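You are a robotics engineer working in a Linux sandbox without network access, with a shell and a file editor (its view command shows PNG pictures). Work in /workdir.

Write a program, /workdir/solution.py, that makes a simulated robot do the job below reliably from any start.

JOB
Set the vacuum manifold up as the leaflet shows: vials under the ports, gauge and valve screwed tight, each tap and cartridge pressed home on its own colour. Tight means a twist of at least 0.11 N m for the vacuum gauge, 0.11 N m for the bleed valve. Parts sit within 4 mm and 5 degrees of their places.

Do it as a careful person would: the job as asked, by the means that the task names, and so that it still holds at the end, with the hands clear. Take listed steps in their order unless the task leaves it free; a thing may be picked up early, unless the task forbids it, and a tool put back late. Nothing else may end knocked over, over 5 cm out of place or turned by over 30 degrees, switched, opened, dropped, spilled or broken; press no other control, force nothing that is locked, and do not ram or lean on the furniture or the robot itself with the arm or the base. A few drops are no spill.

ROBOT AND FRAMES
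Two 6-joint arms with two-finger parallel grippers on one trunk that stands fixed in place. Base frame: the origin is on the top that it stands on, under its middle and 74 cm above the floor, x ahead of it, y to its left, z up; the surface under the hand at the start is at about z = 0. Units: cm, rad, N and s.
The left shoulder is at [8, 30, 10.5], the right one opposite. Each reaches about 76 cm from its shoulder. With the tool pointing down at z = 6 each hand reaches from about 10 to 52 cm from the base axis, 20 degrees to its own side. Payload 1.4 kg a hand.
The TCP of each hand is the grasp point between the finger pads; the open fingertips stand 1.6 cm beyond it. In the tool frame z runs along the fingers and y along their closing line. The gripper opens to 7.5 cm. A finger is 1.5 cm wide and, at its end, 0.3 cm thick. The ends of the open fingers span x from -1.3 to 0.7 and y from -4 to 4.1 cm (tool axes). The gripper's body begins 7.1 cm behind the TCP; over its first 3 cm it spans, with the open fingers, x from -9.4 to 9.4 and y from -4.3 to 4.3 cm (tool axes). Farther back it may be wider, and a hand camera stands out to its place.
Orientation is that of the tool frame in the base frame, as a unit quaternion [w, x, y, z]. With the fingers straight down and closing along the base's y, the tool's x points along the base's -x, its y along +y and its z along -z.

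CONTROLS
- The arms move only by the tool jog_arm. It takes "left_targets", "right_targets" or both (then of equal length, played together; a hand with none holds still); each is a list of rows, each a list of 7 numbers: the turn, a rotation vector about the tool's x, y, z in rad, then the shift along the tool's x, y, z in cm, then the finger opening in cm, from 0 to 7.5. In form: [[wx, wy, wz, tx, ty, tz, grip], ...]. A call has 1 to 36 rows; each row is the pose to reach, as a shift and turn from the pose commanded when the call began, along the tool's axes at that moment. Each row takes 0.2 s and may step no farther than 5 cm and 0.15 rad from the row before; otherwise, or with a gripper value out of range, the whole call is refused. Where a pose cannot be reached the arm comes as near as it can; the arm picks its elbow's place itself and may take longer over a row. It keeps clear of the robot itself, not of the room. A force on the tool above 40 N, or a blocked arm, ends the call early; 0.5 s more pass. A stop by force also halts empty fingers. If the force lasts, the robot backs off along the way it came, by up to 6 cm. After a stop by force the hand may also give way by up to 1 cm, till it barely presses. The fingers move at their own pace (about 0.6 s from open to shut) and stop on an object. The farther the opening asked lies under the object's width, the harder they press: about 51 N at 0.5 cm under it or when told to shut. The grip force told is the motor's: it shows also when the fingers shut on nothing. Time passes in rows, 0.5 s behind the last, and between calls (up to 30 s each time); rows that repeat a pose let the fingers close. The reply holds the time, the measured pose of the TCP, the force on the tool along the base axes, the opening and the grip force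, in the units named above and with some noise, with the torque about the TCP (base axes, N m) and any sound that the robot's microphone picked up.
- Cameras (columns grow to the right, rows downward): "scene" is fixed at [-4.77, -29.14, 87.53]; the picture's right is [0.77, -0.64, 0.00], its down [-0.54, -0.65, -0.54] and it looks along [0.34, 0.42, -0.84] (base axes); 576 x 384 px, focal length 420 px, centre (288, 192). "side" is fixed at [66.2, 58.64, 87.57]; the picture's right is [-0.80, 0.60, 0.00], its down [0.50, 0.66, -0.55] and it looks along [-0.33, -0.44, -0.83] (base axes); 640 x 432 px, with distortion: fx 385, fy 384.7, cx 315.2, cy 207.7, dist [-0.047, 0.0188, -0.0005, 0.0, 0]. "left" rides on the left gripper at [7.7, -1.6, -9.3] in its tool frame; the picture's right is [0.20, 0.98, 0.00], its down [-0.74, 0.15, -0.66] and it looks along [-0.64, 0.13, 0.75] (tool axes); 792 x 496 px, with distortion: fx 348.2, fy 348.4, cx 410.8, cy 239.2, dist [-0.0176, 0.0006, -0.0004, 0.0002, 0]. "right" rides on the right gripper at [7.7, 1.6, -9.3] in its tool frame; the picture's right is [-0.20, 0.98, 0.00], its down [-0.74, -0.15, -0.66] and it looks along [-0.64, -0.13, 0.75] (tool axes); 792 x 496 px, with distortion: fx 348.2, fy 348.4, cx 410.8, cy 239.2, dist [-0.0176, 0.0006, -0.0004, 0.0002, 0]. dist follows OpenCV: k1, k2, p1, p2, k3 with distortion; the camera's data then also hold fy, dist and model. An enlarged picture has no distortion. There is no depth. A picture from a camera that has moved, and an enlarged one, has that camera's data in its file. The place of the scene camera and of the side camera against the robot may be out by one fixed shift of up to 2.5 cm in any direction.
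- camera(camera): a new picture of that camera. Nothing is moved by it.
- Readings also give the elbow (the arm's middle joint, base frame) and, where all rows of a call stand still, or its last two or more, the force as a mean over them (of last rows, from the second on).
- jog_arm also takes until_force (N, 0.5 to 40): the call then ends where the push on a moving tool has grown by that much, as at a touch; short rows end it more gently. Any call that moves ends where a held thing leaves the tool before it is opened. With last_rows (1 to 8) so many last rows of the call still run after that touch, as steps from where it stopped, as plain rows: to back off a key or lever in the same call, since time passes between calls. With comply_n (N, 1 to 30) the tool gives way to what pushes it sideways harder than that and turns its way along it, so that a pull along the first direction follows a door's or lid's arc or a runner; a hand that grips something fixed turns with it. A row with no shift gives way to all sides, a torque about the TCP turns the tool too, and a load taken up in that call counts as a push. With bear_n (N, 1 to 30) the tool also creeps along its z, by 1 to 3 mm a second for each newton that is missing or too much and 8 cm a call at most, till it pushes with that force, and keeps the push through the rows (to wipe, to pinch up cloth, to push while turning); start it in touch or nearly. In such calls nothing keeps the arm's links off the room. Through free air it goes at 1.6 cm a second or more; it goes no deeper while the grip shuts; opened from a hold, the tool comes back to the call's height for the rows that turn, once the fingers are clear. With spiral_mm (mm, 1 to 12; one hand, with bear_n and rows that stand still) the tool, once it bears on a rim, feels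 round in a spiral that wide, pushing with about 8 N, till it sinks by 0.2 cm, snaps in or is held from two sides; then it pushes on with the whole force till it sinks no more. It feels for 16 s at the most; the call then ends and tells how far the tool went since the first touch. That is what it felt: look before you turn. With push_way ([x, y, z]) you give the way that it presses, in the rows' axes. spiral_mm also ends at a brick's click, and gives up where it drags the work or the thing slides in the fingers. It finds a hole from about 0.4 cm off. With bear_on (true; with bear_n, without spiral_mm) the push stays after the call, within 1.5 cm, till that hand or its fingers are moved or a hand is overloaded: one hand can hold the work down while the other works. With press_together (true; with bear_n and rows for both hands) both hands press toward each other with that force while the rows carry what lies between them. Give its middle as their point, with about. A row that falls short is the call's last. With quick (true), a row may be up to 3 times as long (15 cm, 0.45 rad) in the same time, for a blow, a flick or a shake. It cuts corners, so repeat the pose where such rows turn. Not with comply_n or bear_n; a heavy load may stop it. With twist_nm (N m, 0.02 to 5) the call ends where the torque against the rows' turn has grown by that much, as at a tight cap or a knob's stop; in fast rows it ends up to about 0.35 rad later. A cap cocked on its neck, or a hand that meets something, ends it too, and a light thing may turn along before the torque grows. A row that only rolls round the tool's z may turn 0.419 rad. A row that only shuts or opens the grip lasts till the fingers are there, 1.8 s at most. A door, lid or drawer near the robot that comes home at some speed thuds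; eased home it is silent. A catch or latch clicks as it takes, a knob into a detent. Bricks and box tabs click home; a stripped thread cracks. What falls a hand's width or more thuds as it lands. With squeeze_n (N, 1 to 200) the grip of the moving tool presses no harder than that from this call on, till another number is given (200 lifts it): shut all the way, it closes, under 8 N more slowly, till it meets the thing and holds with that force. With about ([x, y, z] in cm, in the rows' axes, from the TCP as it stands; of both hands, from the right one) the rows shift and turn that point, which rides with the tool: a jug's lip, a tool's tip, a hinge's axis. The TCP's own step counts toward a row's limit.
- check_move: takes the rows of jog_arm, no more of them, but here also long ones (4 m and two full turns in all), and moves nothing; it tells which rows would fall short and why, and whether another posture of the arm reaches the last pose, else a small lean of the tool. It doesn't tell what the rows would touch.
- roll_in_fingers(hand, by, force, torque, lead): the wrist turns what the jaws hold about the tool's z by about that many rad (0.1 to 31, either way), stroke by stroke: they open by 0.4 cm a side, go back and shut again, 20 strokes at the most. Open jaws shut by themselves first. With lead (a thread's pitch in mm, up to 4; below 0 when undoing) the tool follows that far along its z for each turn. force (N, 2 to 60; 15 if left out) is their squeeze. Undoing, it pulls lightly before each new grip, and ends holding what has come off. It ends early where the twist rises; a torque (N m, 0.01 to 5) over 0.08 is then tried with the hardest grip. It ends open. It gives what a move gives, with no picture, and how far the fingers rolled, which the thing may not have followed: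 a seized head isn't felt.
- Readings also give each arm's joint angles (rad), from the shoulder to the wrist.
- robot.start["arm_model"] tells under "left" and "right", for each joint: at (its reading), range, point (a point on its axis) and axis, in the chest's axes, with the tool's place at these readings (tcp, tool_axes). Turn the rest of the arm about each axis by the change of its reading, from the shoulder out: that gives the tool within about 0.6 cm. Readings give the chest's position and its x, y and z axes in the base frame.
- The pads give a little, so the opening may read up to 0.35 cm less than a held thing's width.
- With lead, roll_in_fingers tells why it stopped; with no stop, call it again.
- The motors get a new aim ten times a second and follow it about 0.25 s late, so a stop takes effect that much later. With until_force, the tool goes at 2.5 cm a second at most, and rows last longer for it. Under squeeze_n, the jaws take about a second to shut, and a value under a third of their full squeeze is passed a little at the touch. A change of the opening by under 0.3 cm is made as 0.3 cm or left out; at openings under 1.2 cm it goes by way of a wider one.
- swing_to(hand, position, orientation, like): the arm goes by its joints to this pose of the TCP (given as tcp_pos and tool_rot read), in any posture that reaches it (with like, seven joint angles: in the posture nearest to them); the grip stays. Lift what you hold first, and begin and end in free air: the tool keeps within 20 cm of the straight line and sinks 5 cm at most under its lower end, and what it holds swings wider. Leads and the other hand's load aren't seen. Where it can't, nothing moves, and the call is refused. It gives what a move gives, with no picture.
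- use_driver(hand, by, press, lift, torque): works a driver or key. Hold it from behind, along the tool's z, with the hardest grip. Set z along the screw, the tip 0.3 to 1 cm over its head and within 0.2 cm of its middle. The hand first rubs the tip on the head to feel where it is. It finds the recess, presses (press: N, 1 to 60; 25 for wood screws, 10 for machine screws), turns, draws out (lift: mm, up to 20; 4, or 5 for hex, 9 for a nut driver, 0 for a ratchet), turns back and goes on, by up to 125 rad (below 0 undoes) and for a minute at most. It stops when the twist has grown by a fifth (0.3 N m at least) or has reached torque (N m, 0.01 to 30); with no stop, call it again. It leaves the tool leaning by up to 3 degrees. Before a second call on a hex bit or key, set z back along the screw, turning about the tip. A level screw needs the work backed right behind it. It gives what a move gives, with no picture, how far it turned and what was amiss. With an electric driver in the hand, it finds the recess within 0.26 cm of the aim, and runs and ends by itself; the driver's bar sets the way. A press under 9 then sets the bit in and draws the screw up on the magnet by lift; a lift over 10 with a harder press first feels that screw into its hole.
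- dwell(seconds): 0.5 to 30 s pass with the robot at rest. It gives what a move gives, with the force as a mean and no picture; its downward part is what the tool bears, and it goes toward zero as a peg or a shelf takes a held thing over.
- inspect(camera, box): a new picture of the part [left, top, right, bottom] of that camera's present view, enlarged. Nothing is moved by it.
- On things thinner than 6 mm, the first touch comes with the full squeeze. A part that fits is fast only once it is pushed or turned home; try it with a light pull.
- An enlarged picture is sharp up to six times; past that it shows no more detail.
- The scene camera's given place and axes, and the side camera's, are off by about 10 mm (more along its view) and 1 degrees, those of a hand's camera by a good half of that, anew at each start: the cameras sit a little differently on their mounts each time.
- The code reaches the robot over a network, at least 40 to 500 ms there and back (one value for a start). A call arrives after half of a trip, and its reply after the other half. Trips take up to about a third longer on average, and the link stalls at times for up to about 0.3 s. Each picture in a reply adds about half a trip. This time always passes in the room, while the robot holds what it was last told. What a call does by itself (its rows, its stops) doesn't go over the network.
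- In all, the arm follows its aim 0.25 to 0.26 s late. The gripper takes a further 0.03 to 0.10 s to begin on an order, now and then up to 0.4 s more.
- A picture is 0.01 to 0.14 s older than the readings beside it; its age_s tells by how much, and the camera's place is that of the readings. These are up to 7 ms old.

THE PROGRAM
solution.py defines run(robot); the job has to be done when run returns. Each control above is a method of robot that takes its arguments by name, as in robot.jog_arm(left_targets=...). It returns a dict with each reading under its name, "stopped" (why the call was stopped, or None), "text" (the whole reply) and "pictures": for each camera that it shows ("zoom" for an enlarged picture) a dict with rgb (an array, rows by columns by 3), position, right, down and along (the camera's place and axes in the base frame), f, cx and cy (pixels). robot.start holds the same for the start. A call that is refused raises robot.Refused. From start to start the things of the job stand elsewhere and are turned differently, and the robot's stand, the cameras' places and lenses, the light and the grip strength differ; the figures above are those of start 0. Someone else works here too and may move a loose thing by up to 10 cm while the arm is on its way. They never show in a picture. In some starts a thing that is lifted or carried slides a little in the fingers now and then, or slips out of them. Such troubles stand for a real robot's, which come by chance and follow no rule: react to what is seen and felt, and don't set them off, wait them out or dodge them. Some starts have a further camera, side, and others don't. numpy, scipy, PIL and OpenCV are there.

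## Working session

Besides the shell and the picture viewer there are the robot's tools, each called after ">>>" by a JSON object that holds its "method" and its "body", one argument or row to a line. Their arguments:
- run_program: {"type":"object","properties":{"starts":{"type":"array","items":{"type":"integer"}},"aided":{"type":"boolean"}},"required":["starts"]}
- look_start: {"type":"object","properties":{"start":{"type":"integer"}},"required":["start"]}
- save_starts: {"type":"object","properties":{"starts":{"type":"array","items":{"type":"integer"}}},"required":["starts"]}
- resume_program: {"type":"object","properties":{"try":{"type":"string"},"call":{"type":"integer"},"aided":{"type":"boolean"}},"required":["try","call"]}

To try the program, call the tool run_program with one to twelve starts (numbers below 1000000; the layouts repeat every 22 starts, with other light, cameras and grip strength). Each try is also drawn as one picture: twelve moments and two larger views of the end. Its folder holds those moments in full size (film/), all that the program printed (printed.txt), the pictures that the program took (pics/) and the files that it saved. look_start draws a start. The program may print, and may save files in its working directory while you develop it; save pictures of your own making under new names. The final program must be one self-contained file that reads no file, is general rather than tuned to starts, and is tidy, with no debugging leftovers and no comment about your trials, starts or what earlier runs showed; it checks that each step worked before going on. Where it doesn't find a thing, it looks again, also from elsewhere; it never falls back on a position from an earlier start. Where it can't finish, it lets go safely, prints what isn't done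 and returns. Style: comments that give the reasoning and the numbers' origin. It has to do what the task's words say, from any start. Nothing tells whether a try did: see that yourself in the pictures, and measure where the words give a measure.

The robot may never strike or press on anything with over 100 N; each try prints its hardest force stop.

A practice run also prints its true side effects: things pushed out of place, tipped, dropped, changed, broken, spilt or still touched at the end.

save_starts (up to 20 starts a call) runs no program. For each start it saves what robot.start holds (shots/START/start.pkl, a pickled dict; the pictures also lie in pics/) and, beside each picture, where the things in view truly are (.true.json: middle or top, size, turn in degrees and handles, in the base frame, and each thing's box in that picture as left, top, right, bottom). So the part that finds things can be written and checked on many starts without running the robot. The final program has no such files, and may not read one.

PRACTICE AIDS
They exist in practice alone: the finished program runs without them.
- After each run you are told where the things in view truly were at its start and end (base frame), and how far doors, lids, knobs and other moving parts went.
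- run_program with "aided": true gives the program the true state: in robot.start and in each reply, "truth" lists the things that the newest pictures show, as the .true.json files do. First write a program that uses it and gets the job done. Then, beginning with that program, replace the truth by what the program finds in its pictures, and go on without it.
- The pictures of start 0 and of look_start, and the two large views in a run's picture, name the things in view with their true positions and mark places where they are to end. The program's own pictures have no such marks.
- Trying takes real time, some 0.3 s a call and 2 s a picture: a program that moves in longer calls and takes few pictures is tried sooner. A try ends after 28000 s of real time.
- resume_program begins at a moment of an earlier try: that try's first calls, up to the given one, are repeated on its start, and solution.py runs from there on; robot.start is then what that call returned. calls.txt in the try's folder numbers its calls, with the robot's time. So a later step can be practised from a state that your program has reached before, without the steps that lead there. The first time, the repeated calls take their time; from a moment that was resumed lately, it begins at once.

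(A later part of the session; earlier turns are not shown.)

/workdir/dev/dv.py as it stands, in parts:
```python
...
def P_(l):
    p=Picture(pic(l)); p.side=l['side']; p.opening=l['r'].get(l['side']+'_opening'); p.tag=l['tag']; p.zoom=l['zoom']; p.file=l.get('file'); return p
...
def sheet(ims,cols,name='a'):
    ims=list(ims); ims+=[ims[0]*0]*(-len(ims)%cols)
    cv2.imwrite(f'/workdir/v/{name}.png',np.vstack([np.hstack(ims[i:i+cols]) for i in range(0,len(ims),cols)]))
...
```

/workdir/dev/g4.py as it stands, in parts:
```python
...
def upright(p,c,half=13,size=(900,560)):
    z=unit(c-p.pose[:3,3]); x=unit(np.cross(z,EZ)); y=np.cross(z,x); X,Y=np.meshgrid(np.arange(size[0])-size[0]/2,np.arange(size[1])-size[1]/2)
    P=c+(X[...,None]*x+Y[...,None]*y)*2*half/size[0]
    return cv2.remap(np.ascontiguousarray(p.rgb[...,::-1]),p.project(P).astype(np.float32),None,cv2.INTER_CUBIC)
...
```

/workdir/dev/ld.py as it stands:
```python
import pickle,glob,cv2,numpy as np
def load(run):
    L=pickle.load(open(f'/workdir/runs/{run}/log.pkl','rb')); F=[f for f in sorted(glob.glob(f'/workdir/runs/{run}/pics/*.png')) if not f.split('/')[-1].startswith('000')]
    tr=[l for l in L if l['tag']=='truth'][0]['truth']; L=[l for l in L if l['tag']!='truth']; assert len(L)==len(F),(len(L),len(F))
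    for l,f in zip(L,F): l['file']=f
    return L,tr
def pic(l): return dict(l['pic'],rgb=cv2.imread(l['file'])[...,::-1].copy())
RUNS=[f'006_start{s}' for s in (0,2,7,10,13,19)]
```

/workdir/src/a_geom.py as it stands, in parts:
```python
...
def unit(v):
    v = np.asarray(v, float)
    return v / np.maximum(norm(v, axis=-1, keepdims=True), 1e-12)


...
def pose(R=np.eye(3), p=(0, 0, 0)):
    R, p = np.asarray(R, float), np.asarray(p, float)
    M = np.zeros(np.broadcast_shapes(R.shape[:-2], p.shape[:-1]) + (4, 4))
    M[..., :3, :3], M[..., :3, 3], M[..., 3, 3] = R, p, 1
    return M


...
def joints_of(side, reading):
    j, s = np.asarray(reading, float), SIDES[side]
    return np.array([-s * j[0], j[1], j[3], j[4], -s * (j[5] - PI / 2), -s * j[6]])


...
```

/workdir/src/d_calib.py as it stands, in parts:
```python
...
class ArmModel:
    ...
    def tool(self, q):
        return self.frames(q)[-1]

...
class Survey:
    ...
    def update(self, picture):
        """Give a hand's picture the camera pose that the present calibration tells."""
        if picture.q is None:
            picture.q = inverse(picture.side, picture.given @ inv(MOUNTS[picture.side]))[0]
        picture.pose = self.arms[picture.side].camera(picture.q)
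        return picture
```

```bash
cd /workdir/dev; cat > e1.py <<'E'
from dv import *
R=pickle.load(open('../runs/007_start19/rec.pkl','rb'))
for j in range(6):
    r=[x for x in R if x['tag']==f'step{j}']; q=np.array([joints_of('left',x['left_joint angles']) for x in r]); c=np.array([x['cmd'] for x in r])
    print(j,'q',((q[:,j]-c[15,j])*1000).round().astype(int),'others',(np.ptp(q,axis=0)*1000).round().astype(int))
print([x['left_tcp_pos'] for x in R[-4:]])
S,marks,_=pickle.load(open('S4.pkl','rb'))['006_start2']; A=S.arms['left']
R=pickle.load(open('../runs/007_start2/rec.pkl','rb')); 
for i,x in enumerate(R):
    q=joints_of('left',x['left_joint angles'])
    if i%2==0 or x['tag'] not in('down','out','side'):print(x['tag'],'%.2f'%A.tool(x['cmd'])[2,3],A.tool(q)[:3,3].round(2),((x['cmd']-q)*1000).round().astype(int),x['left_wrist_force'],x['left_torque'])
for x in R:
    if x['tag'] in('until','bear','spiral'): print(x['text'].split('left_tcp')[0][:400],x['stopped'],[k for k in x if 'left' not in k and 'right' not in k])
E
python3 e1.py
```

```text
0 q [12 14 15 17 19 21 29 33 33 33 31 29 28 22 17 12  7  1 -9] others [42  2  2  3  0  3]
1 q [ 3  3  6  8 18 18 31 31 31 31 31 31 27 27 13 13 13 -1 -1] others [ 7 32  1  1  2  2]
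2 q [-1  8 11 25 25 39 44 58 58 56 56 49 41 32 23 14  4  4 -8] others [ 6  0 66  1  2  2]
3 q [ -2   5  12  19  28  37  44  51  53  51  51  40  33  26  21  12   5  -2 -10] others [ 5  0  3 63  1  2]
4 q [  0   5  16  23  28  35  44  52  52  51  47  47  33  31  21  10   7  -2 -12] others [ 5  0  2  0 64  2]
5 q [  1   8  13  24  29  40  48  57  59  57  48  38  33  29  19   8  -1  -8 -14] others [ 3  0  2  0  0 73]
[[18.69, 16.3, 15.78], [18.66, 16.27, 15.78], [18.66, 16.27, 15.77], [18.65, 16.27, 15.77]]
down 3.00 [34.88 44.88  3.44] [-3 20 -8 -1 -7  9] [-1.4, 1.3, 2.6] [-0.06, 0.03, -0.01]
down 2.50 [35.12 44.99  3.18] [-3 19  4 -6 -7  9] [-0.3, -0.3, 2.3] [-0.1, 0.03, 0.02]
down 2.00 [35.16 45.01  2.85] [ -3  22   8 -10  -7   9] [0.6, 0.9, 3.0] [-0.06, 0.09, 0.0]
down 1.50 [35.25 45.04  2.37] [ -3  19  13 -12  -7   9] [-1.0, -0.1, 2.9] [-0.07, 0.02, 0.06]
down 1.00 [35.17 45.01  1.77] [ -3  18   9 -11  -7   9] [-0.6, -0.2, 2.6] [-0.07, 0.06, 0.07]
down 0.50 [35.18 45.01  1.33] [-3 22  6 -9 -7  9] [0.0, -0.5, 3.5] [-0.11, 0.06, 0.04]
down -0.00 [35.22 45.03  1.07] [ -2  23  15 -20  -7   9] [1.5, 0.5, 5.0] [-0.07, 0.08, 0.04]
down -0.50 [35.22 45.03  1.07] [ -2  31  25 -38  -7   9] [3.0, 1.8, 9.6] [-0.12, 0.09, 0.09]
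down -1.00 [35.23 45.08  1.07] [ -2  38  35 -54  -5   7] [4.6, 1.6, 12.1] [-0.12, 0.1, 0.06]
down -1.50 [35.17 45.05  1.03] [ -2  46  43 -72  -5   7] [2.2, 0.0, 12.9] [-0.15, 0.11, 0.02]
down -2.00 [35.24 45.01  1.  ] [  0  54  52 -88  -5   7] [4.1, 0.9, 17.4] [-0.11, 0.17, 0.02]
down -2.50 [35.2  45.1   0.95] [  -2   63   58 -101   -3    7] [3.1, 0.6, 19.4] [-0.17, 0.18, 0.06]
down -3.00 [35.22 45.11  0.97] [  -2   74   64 -116   -3    7] [1.5, 0.2, 20.8] [-0.13, 0.16, 0.01]
down -3.50 [35.19 45.12  0.91] [  -2   85   67 -128   -2    7] [2.9, -0.2, 24.1] [-0.14, 0.21, 0.04]
up 3.75 [34.68 44.88  2.85] [ -1 -16 -18  14   2   7] [-0.5, -1.1, -3.5] [0.05, -0.06, 0.06]
out 2.75 [35.06 45.14  3.33] [  2  12  14 -19  11   5] [-0.3, -1.9, 3.4] [-0.05, 0.09, 0.09]
out 2.25 [35.1  45.17  2.92] [  2  14  14 -19  11   5] [-0.2, -0.7, 2.3] [-0.09, 0.13, 0.07]
out 1.75 [35.13 45.18  2.31] [  3  10  14 -17  11   5] [0.4, 0.0, 3.9] [-0.08, 0.11, 0.08]
out 1.25 [35.22 45.17  1.95] [  5  13  17 -20  11   5] [-0.7, -0.3, 4.0] [-0.07, 0.12, 0.04]
out 0.75 [35.21 45.24  1.37] [  3   9  18 -19  11   5] [-0.5, 0.6, 4.3] [-0.01, 0.14, 0.07]
out 0.25 [35.13 45.25  1.19] [  1  21  21 -33  10   3] [-2.5, -1.3, 8.3] [-0.07, 0.14, 0.07]
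out -0.25 [35.08 45.11  1.08] [ -2  35  26 -53  -1   3] [-3.3, -1.0, 11.8] [-0.04, 0.22, 0.0]
out -0.75 [35.11 45.08  1.04] [ -4  49  31 -68  -8   3] [-6.7, -2.3, 17.8] [-0.05, 0.28, -0.02]
out -1.25 [35.13 45.08  1.  ] [ -6  65  34 -81 -13   3] [-10.0, -2.4, 21.9] [-0.08, 0.24, -0.03]
out -1.75 [35.02 45.04  0.71] [ -11   73   39 -100  -19    5] [-12.7, -3.1, 24.0] [-0.08, 0.24, -0.07]
up 3.50 [34.89 44.91  2.73] [ -3 -19 -13  20  -5   6] [-0.5, 2.0, -4.6] [0.0, -0.12, -0.03]
side 2.75 [35.18 44.98  3.51] [ -3  17  16 -20 -13 -10] [-0.9, 1.0, 4.0] [-0.13, 0.11, -0.09]
side 2.25 [35.24 45.    3.11] [ -3  18  19 -24 -13 -10] [-0.4, 0.5, 3.5] [-0.11, 0.14, -0.11]
side 1.75 [35.19 44.99  2.46] [ -3  16  15 -20 -13 -10] [-1.2, 1.4, 3.0] [-0.11, 0.11, -0.03]
side 1.25 [35.17 45.05  1.9 ] [ -5  16  12 -15 -13 -11] [0.3, 0.4, 2.8] [-0.09, 0.08, -0.03]
side 0.75 [35.18 45.13  1.35] [ -7  14  12 -13 -13 -11] [0.2, -1.5, 3.2] [-0.07, 0.1, -0.04]
side 0.25 [35.19 45.07  1.18] [ -5  23  18 -28 -12 -10] [-2.7, -1.3, 7.0] [-0.13, 0.12, -0.05]
side -0.25 [35.15 45.13  1.11] [ -5  33  26 -47  -7 -12] [-2.2, -2.3, 12.0] [-0.17, 0.16, 0.0]
side -0.75 [35.15 45.19  1.11] [  0  46  32 -61   7 -12] [-2.6, -5.2, 16.5] [-0.18, 0.17, 0.05]
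side -1.25 [35.16 45.16  1.09] [  4  59  38 -79  12 -16] [-6.0, -7.5, 20.5] [-0.22, 0.22, 0.05]
side -1.75 [35.17 45.1   1.04] [ 11  73  42 -94  23 -16] [-6.3, -10.5, 23.4] [-0.2, 0.17, 0.06]
up 3.50 [34.76 45.05  2.67] [  0 -18 -16  23   4 -17] [0.4, -0.8, -5.0] [0.12, 0.03, -0.01]
pre 3.00 [34.86 44.92  3.88] [  4  12  18 -33   9   7] [0.7, -0.9, 2.8] [0.04, 0.06, 0.07]
until 3.00 [35.14 45.06  1.13] [  4 -20 -48  77  10   7] [-1.7, -1.5, 0.0] [0.0, -0.07, 0.04]
hold 3.00 [35.15 45.1   1.17] [  2 -20 -46  75   7   2] [-3.3, -3.5, -1.0] [0.06, -0.02, 0.09]
back3 3.00 [34.73 44.91  2.15] [  2 -18 -13  11   7   4] [-1.3, -1.0, -1.8] [0.08, -0.02, 0.03]
bear 3.00 [35.21 45.17  0.93] [  1 -20 -55  91   7   2] [4.1, -1.1, 21.4] [-0.08, 0.2, 0.04]
hold 3.00 [35.23 45.18  1.  ] [  1 -18 -55  91   7   2] [4.1, -0.5, 21.4] [-0.06, 0.21, 0.06]
back3 3.00 [35.24 45.18  1.11] [  1 -16 -53  88   7   2] [-0.7, -2.7, 10.1] [0.05, -0.01, 0.06]
spiral 3.00 [35.23 45.08  1.07] [  6 -11 -62  96  12   4] [-5.1, -4.0, 8.7] [0.07, 0.02, 0.13]
hold 3.00 [35.23 45.09  1.07] [  6 -11 -62  96  12   2] [-5.1, -3.0, 7.4] [0.06, 0.0, 0.1]
back3 3.00 [35.21 45.03  2.86] [  6 -18  18 -10  10   4] [-2.9, -2.4, -2.6] [0.06, -0.05, 0.01]
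clock: 136.1
 stopped in row 4 (left hand): the force on the tool changed by as much as was asked; the commanded pose now lies on the row's line, as far along as the tool got ['tag', 'cmd', 'stopped', 'text', 'clock', 'chest position', 'chest axes']
clock: 143.8
 None ['tag', 'cmd', 'stopped', 'text', 'clock', 'chest position', 'chest axes']
clock: 163.9
 None ['tag', 'cmd', 'stopped', 'text', 'clock', 'chest position', 'chest axes']
```

```bash
cd /workdir/dev
rm -f ../v/*.png; python3 - <<'E'
from dv import *
ims=[]
for r,tags in(('007_start0',('gauge','valve')),('007_start7',('gauge','valve')),('007_start10',('gauge','valve'))):
    L,tr=load(r)
    for l in L:
        if l['zoom'] and l['tag'] in tags: ims.append(cv2.resize(cv2.imread(l['file'])[48:448,196:596],(300,300),interpolation=cv2.INTER_AREA))
sheet(ims[:30],6)
L,tr=load('007_start0'); print([(l['tag'],l['file'][-12:]) for l in L if l['zoom'] and 'leaf' in l['tag']])
sheet([cv2.imread(l['file']) for l in L if l['zoom'] and 'leaf' in l['tag']],2,'b')
E
```

```text
[('leaf3', '009_zoom.png'), ('leaf1', '012_zoom.png'), ('leaf2', '016_zoom.png')]
```

View /workdir/v/a.png

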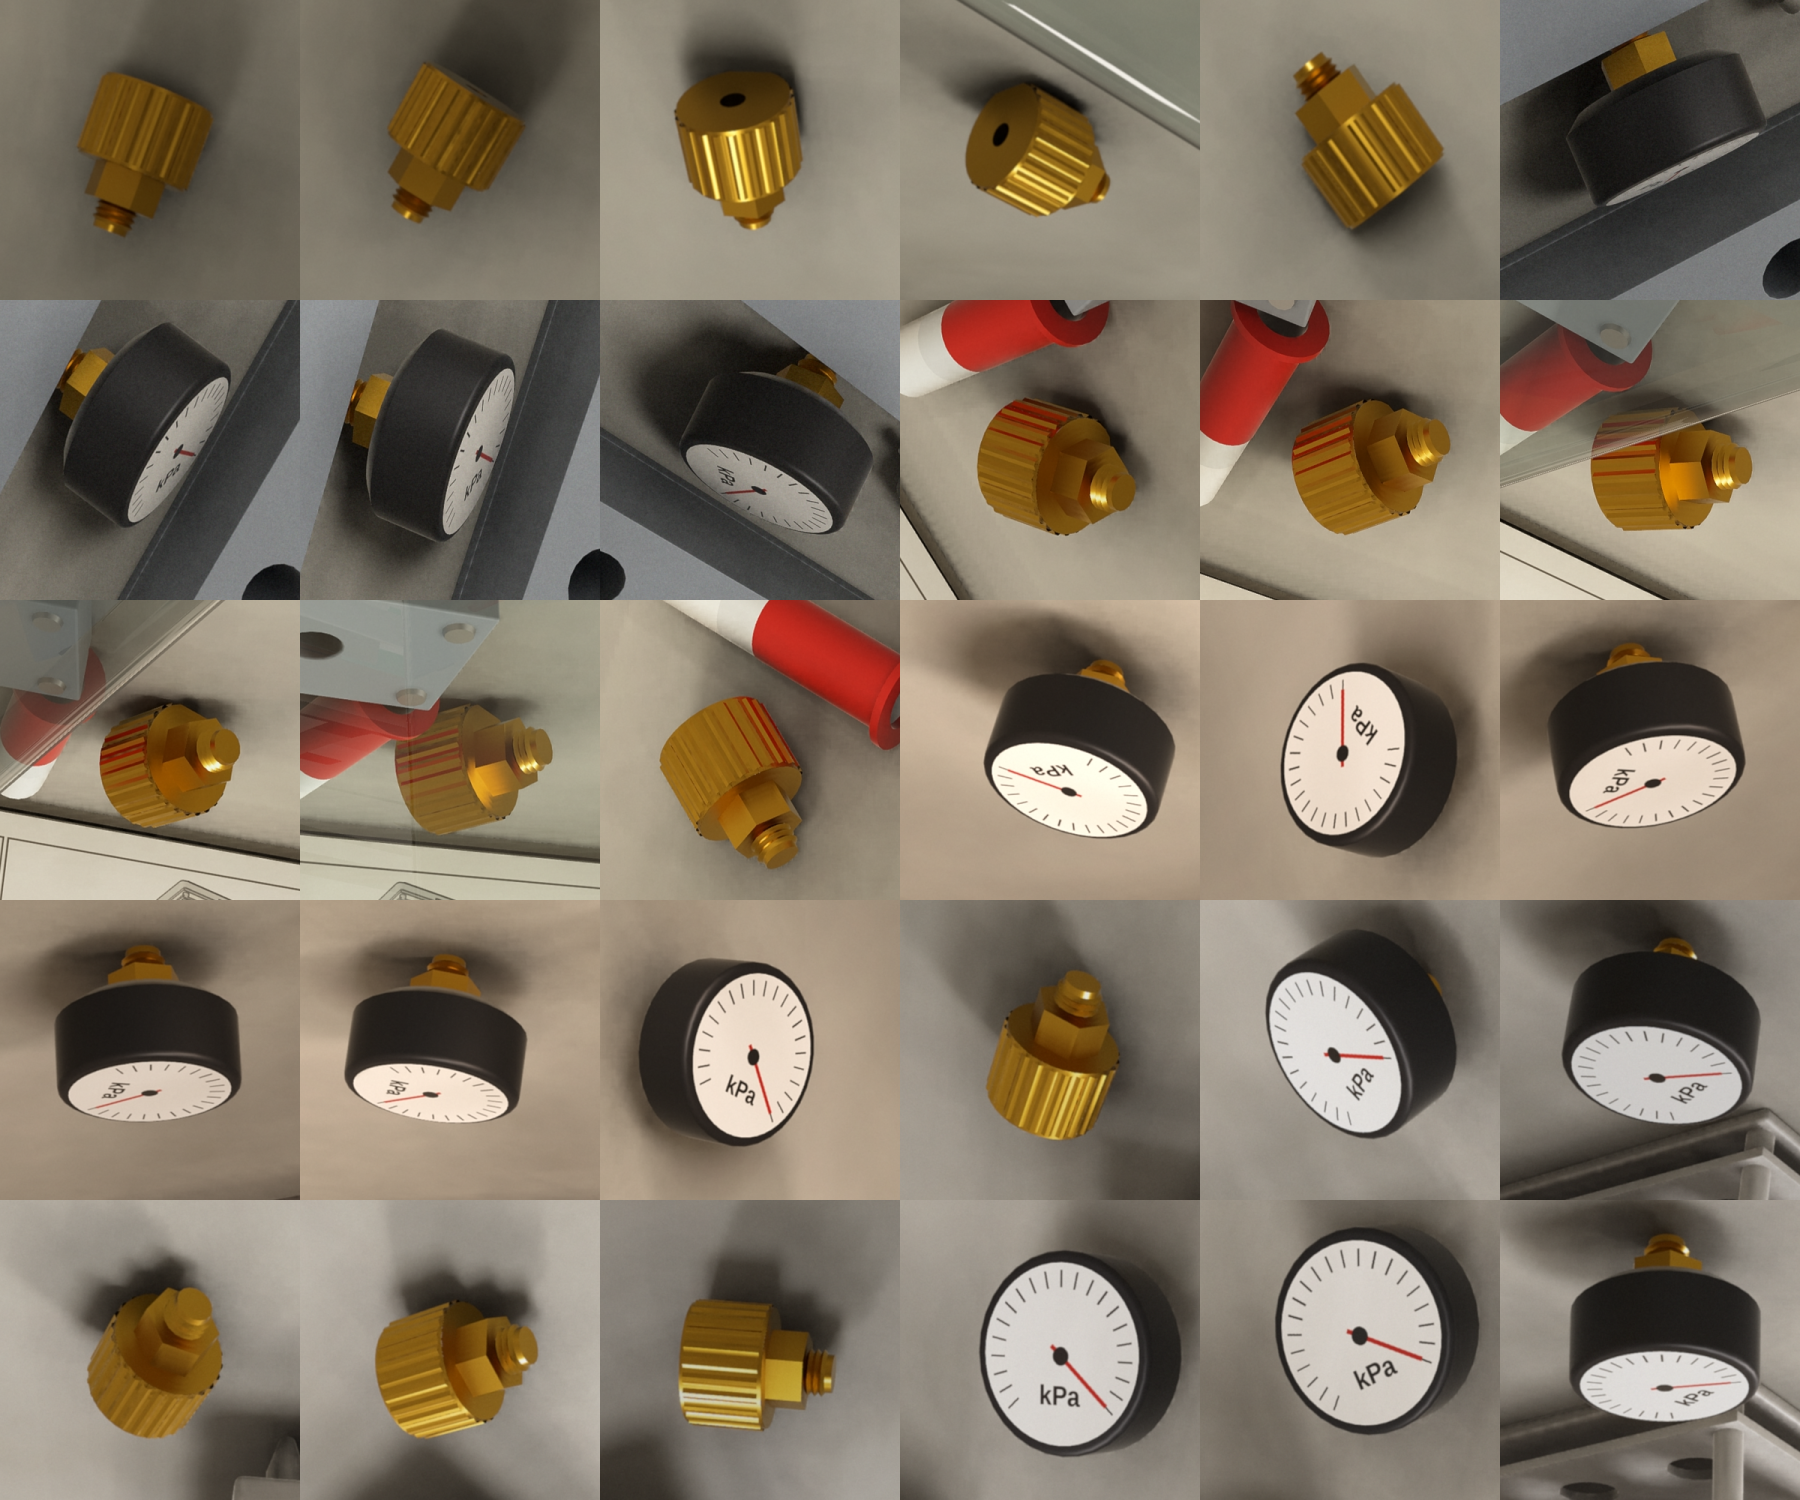

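View /workdir/v/b.png

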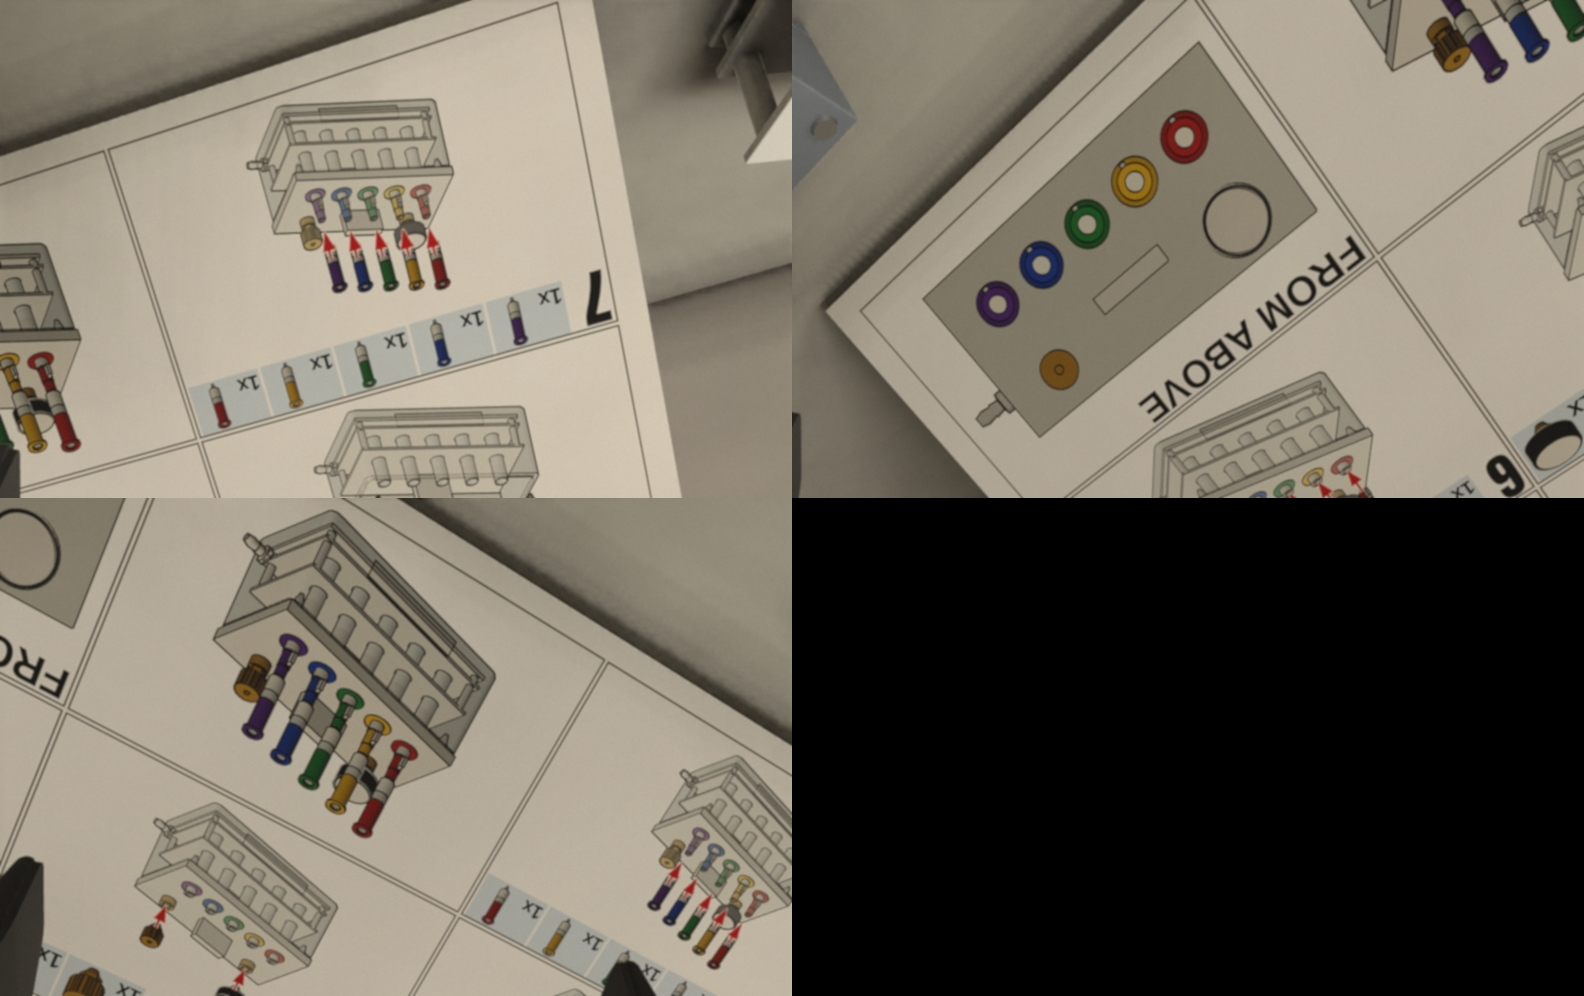

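```bash
cd /workdir/dev; rm -f ../v/*.png; python3 - <<'E'
from dv import *
from g4 import upright
SS=pickle.load(open('S4.pkl','rb')); ims=[]; T=[]
for n in(0,7,10):
    L,tr=load(f'007_start{n}'); S=SS[f'006_start{n}'][0]; k=0
    for l in L:
        if not l['zoom']: continue
        p=S.update(P_(l))
        if l['tag']=='vial':
            c=np.array([t['centre'] for k_,t in tr.items() if 'vial' in k_][0]); e=unit(p.pose[:3,3]-c)[2]
            if e<.62: ims.append((0,upright(p,c,3.5,(300,450))))
        if l['tag']=='cart' and k<2: k+=1; ims.append((1,cv2.resize(cv2.rotate(cv2.imread(l['file'])[:,24:768],0),(300,450),interpolation=cv2.INTER_AREA)))
        if l['tag']=='tank': c=np.array(tr['manifold tank']['centre']); T.append(upright(p,c,16,(600,420)))
sheet([i for k,i in ims if k==0][:6]+[i for k,i in ims if k==1][:6],6); sheet(T[::2][:9],3,'b')
E
```

```text
(no output)
```

View /workdir/v/a.png

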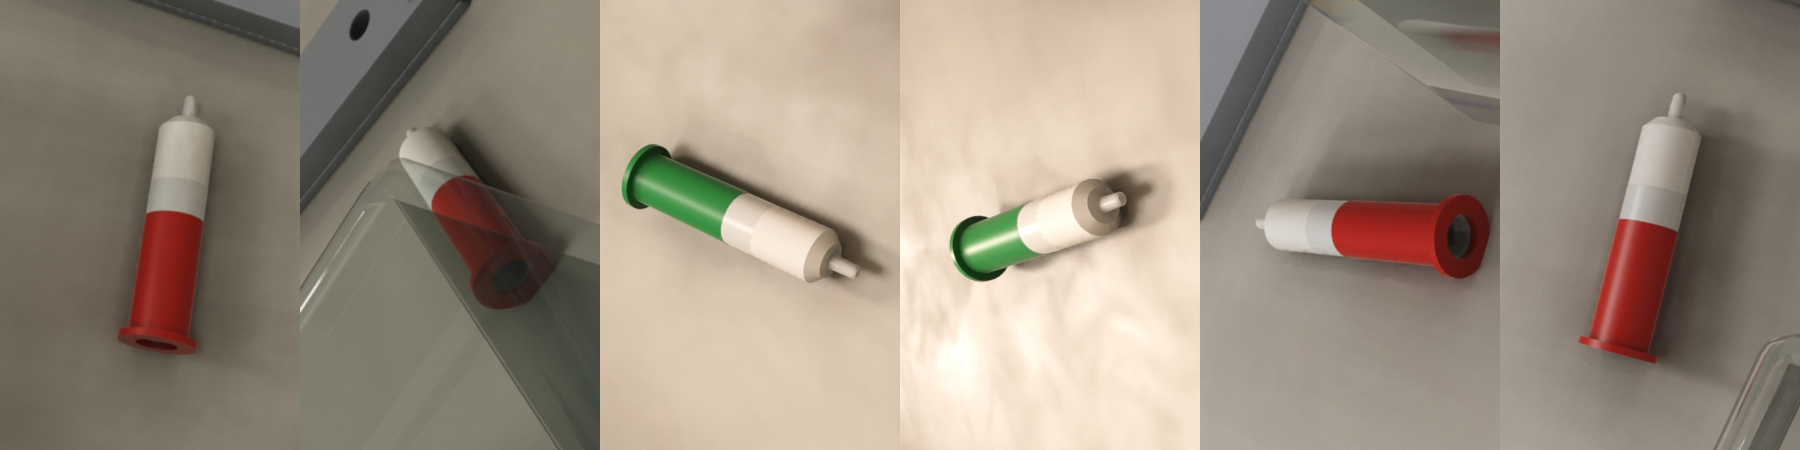

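View /workdir/v/b.png

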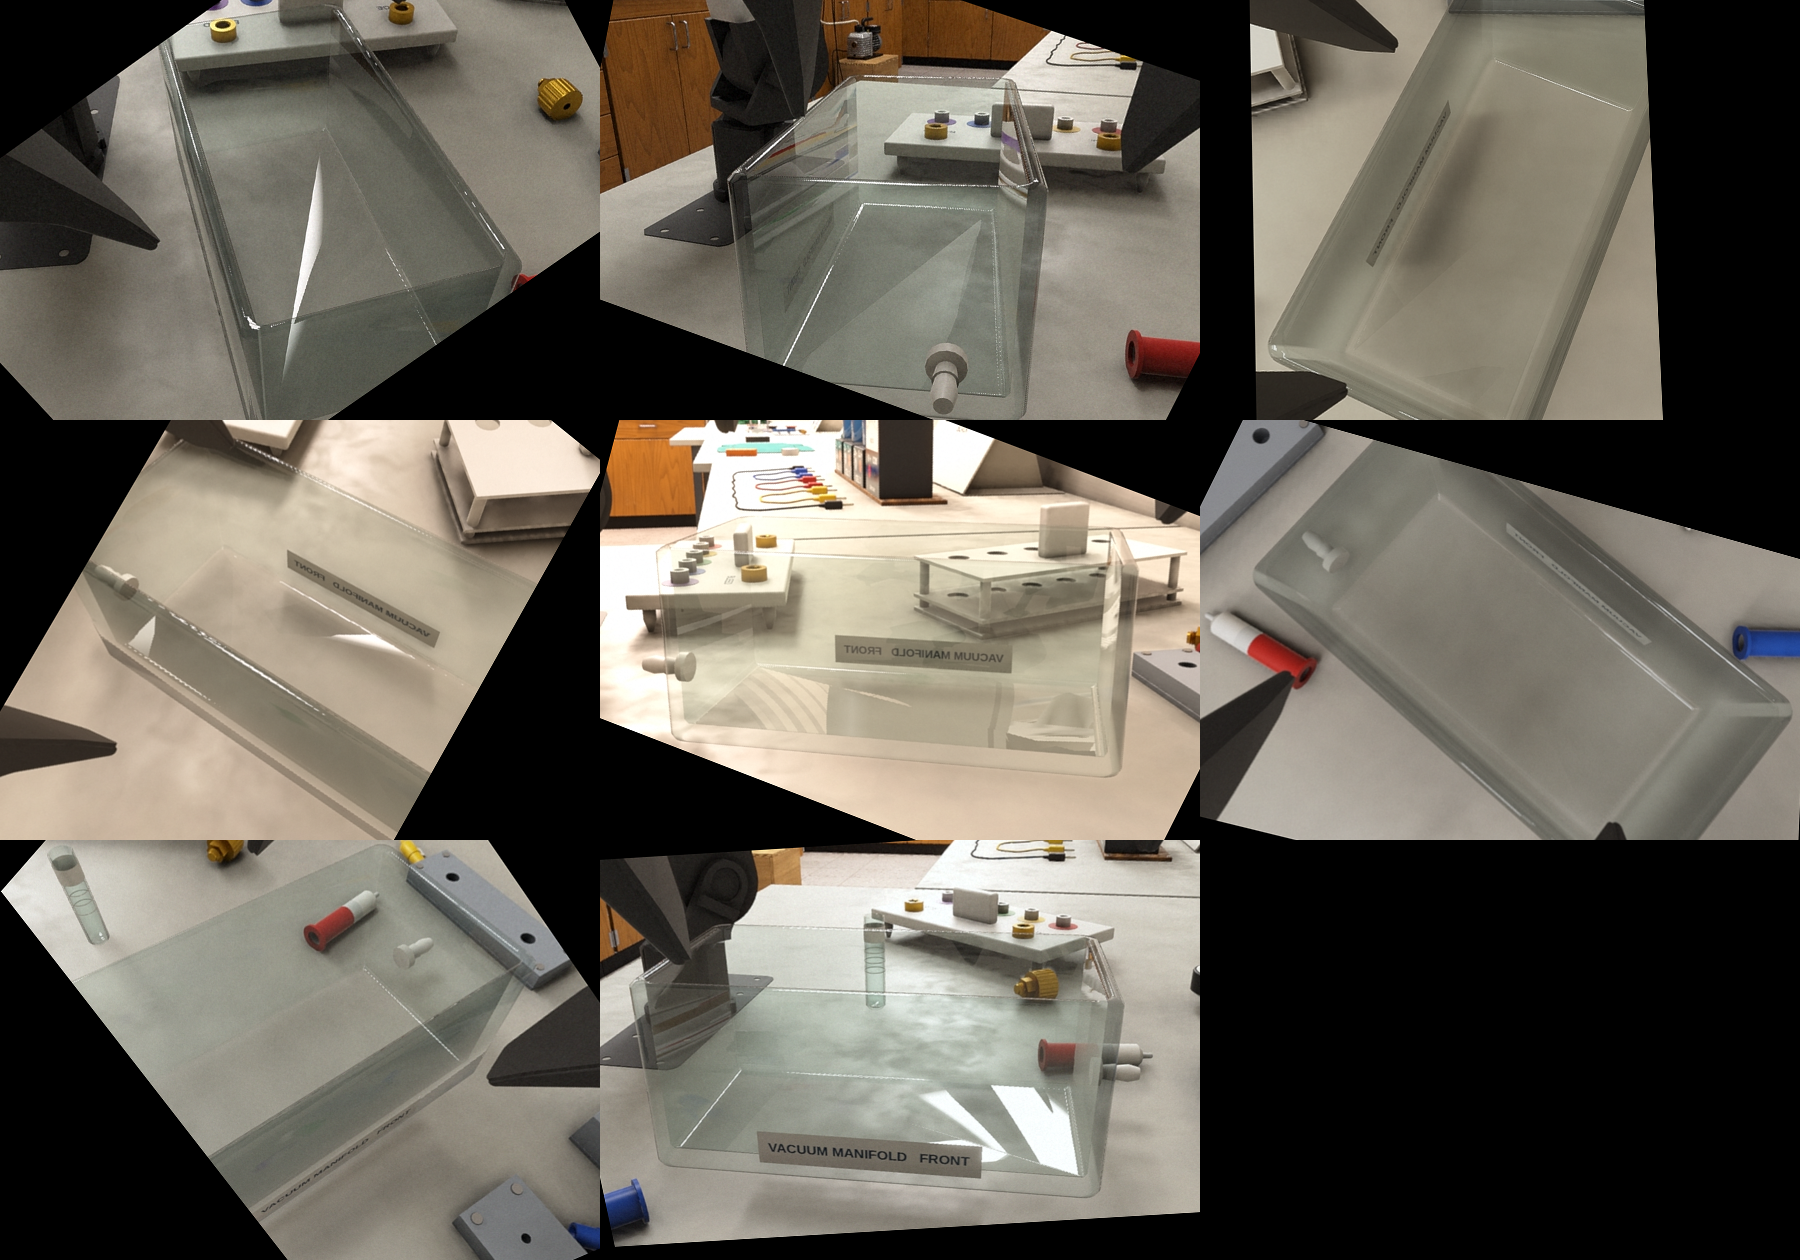

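```bash
cd /workdir/dev; rm -f ../v/*.png; python3 - <<'E'
from dv import *
ims=[]
for r,tag,k in(('006_start7','manifold tank',0),('006_start19','cal blocks',22),('006_start13','cal blocks',15),('006_start2','cal blocks',25)):
    L,tr=load(r); p=P_([l for l in L if l['tag']==tag and not l['zoom']][k])
    g=np.log(cv2.GaussianBlur(p.rgb.astype(np.float32),(0,0),1.2)*p.balance+8); t=g[...,1]-(g[...,0]*.6+g[...,2]*.4)
    ims+=[cv2.resize(x,(600,376),interpolation=cv2.INTER_AREA) for x in(p.rgb[...,::-1].copy(),cv2.cvtColor(np.clip(90+t*2500,0,255).astype(np.uint8),8))]
sheet(ims,2)
E
```

```text
(no output)
```

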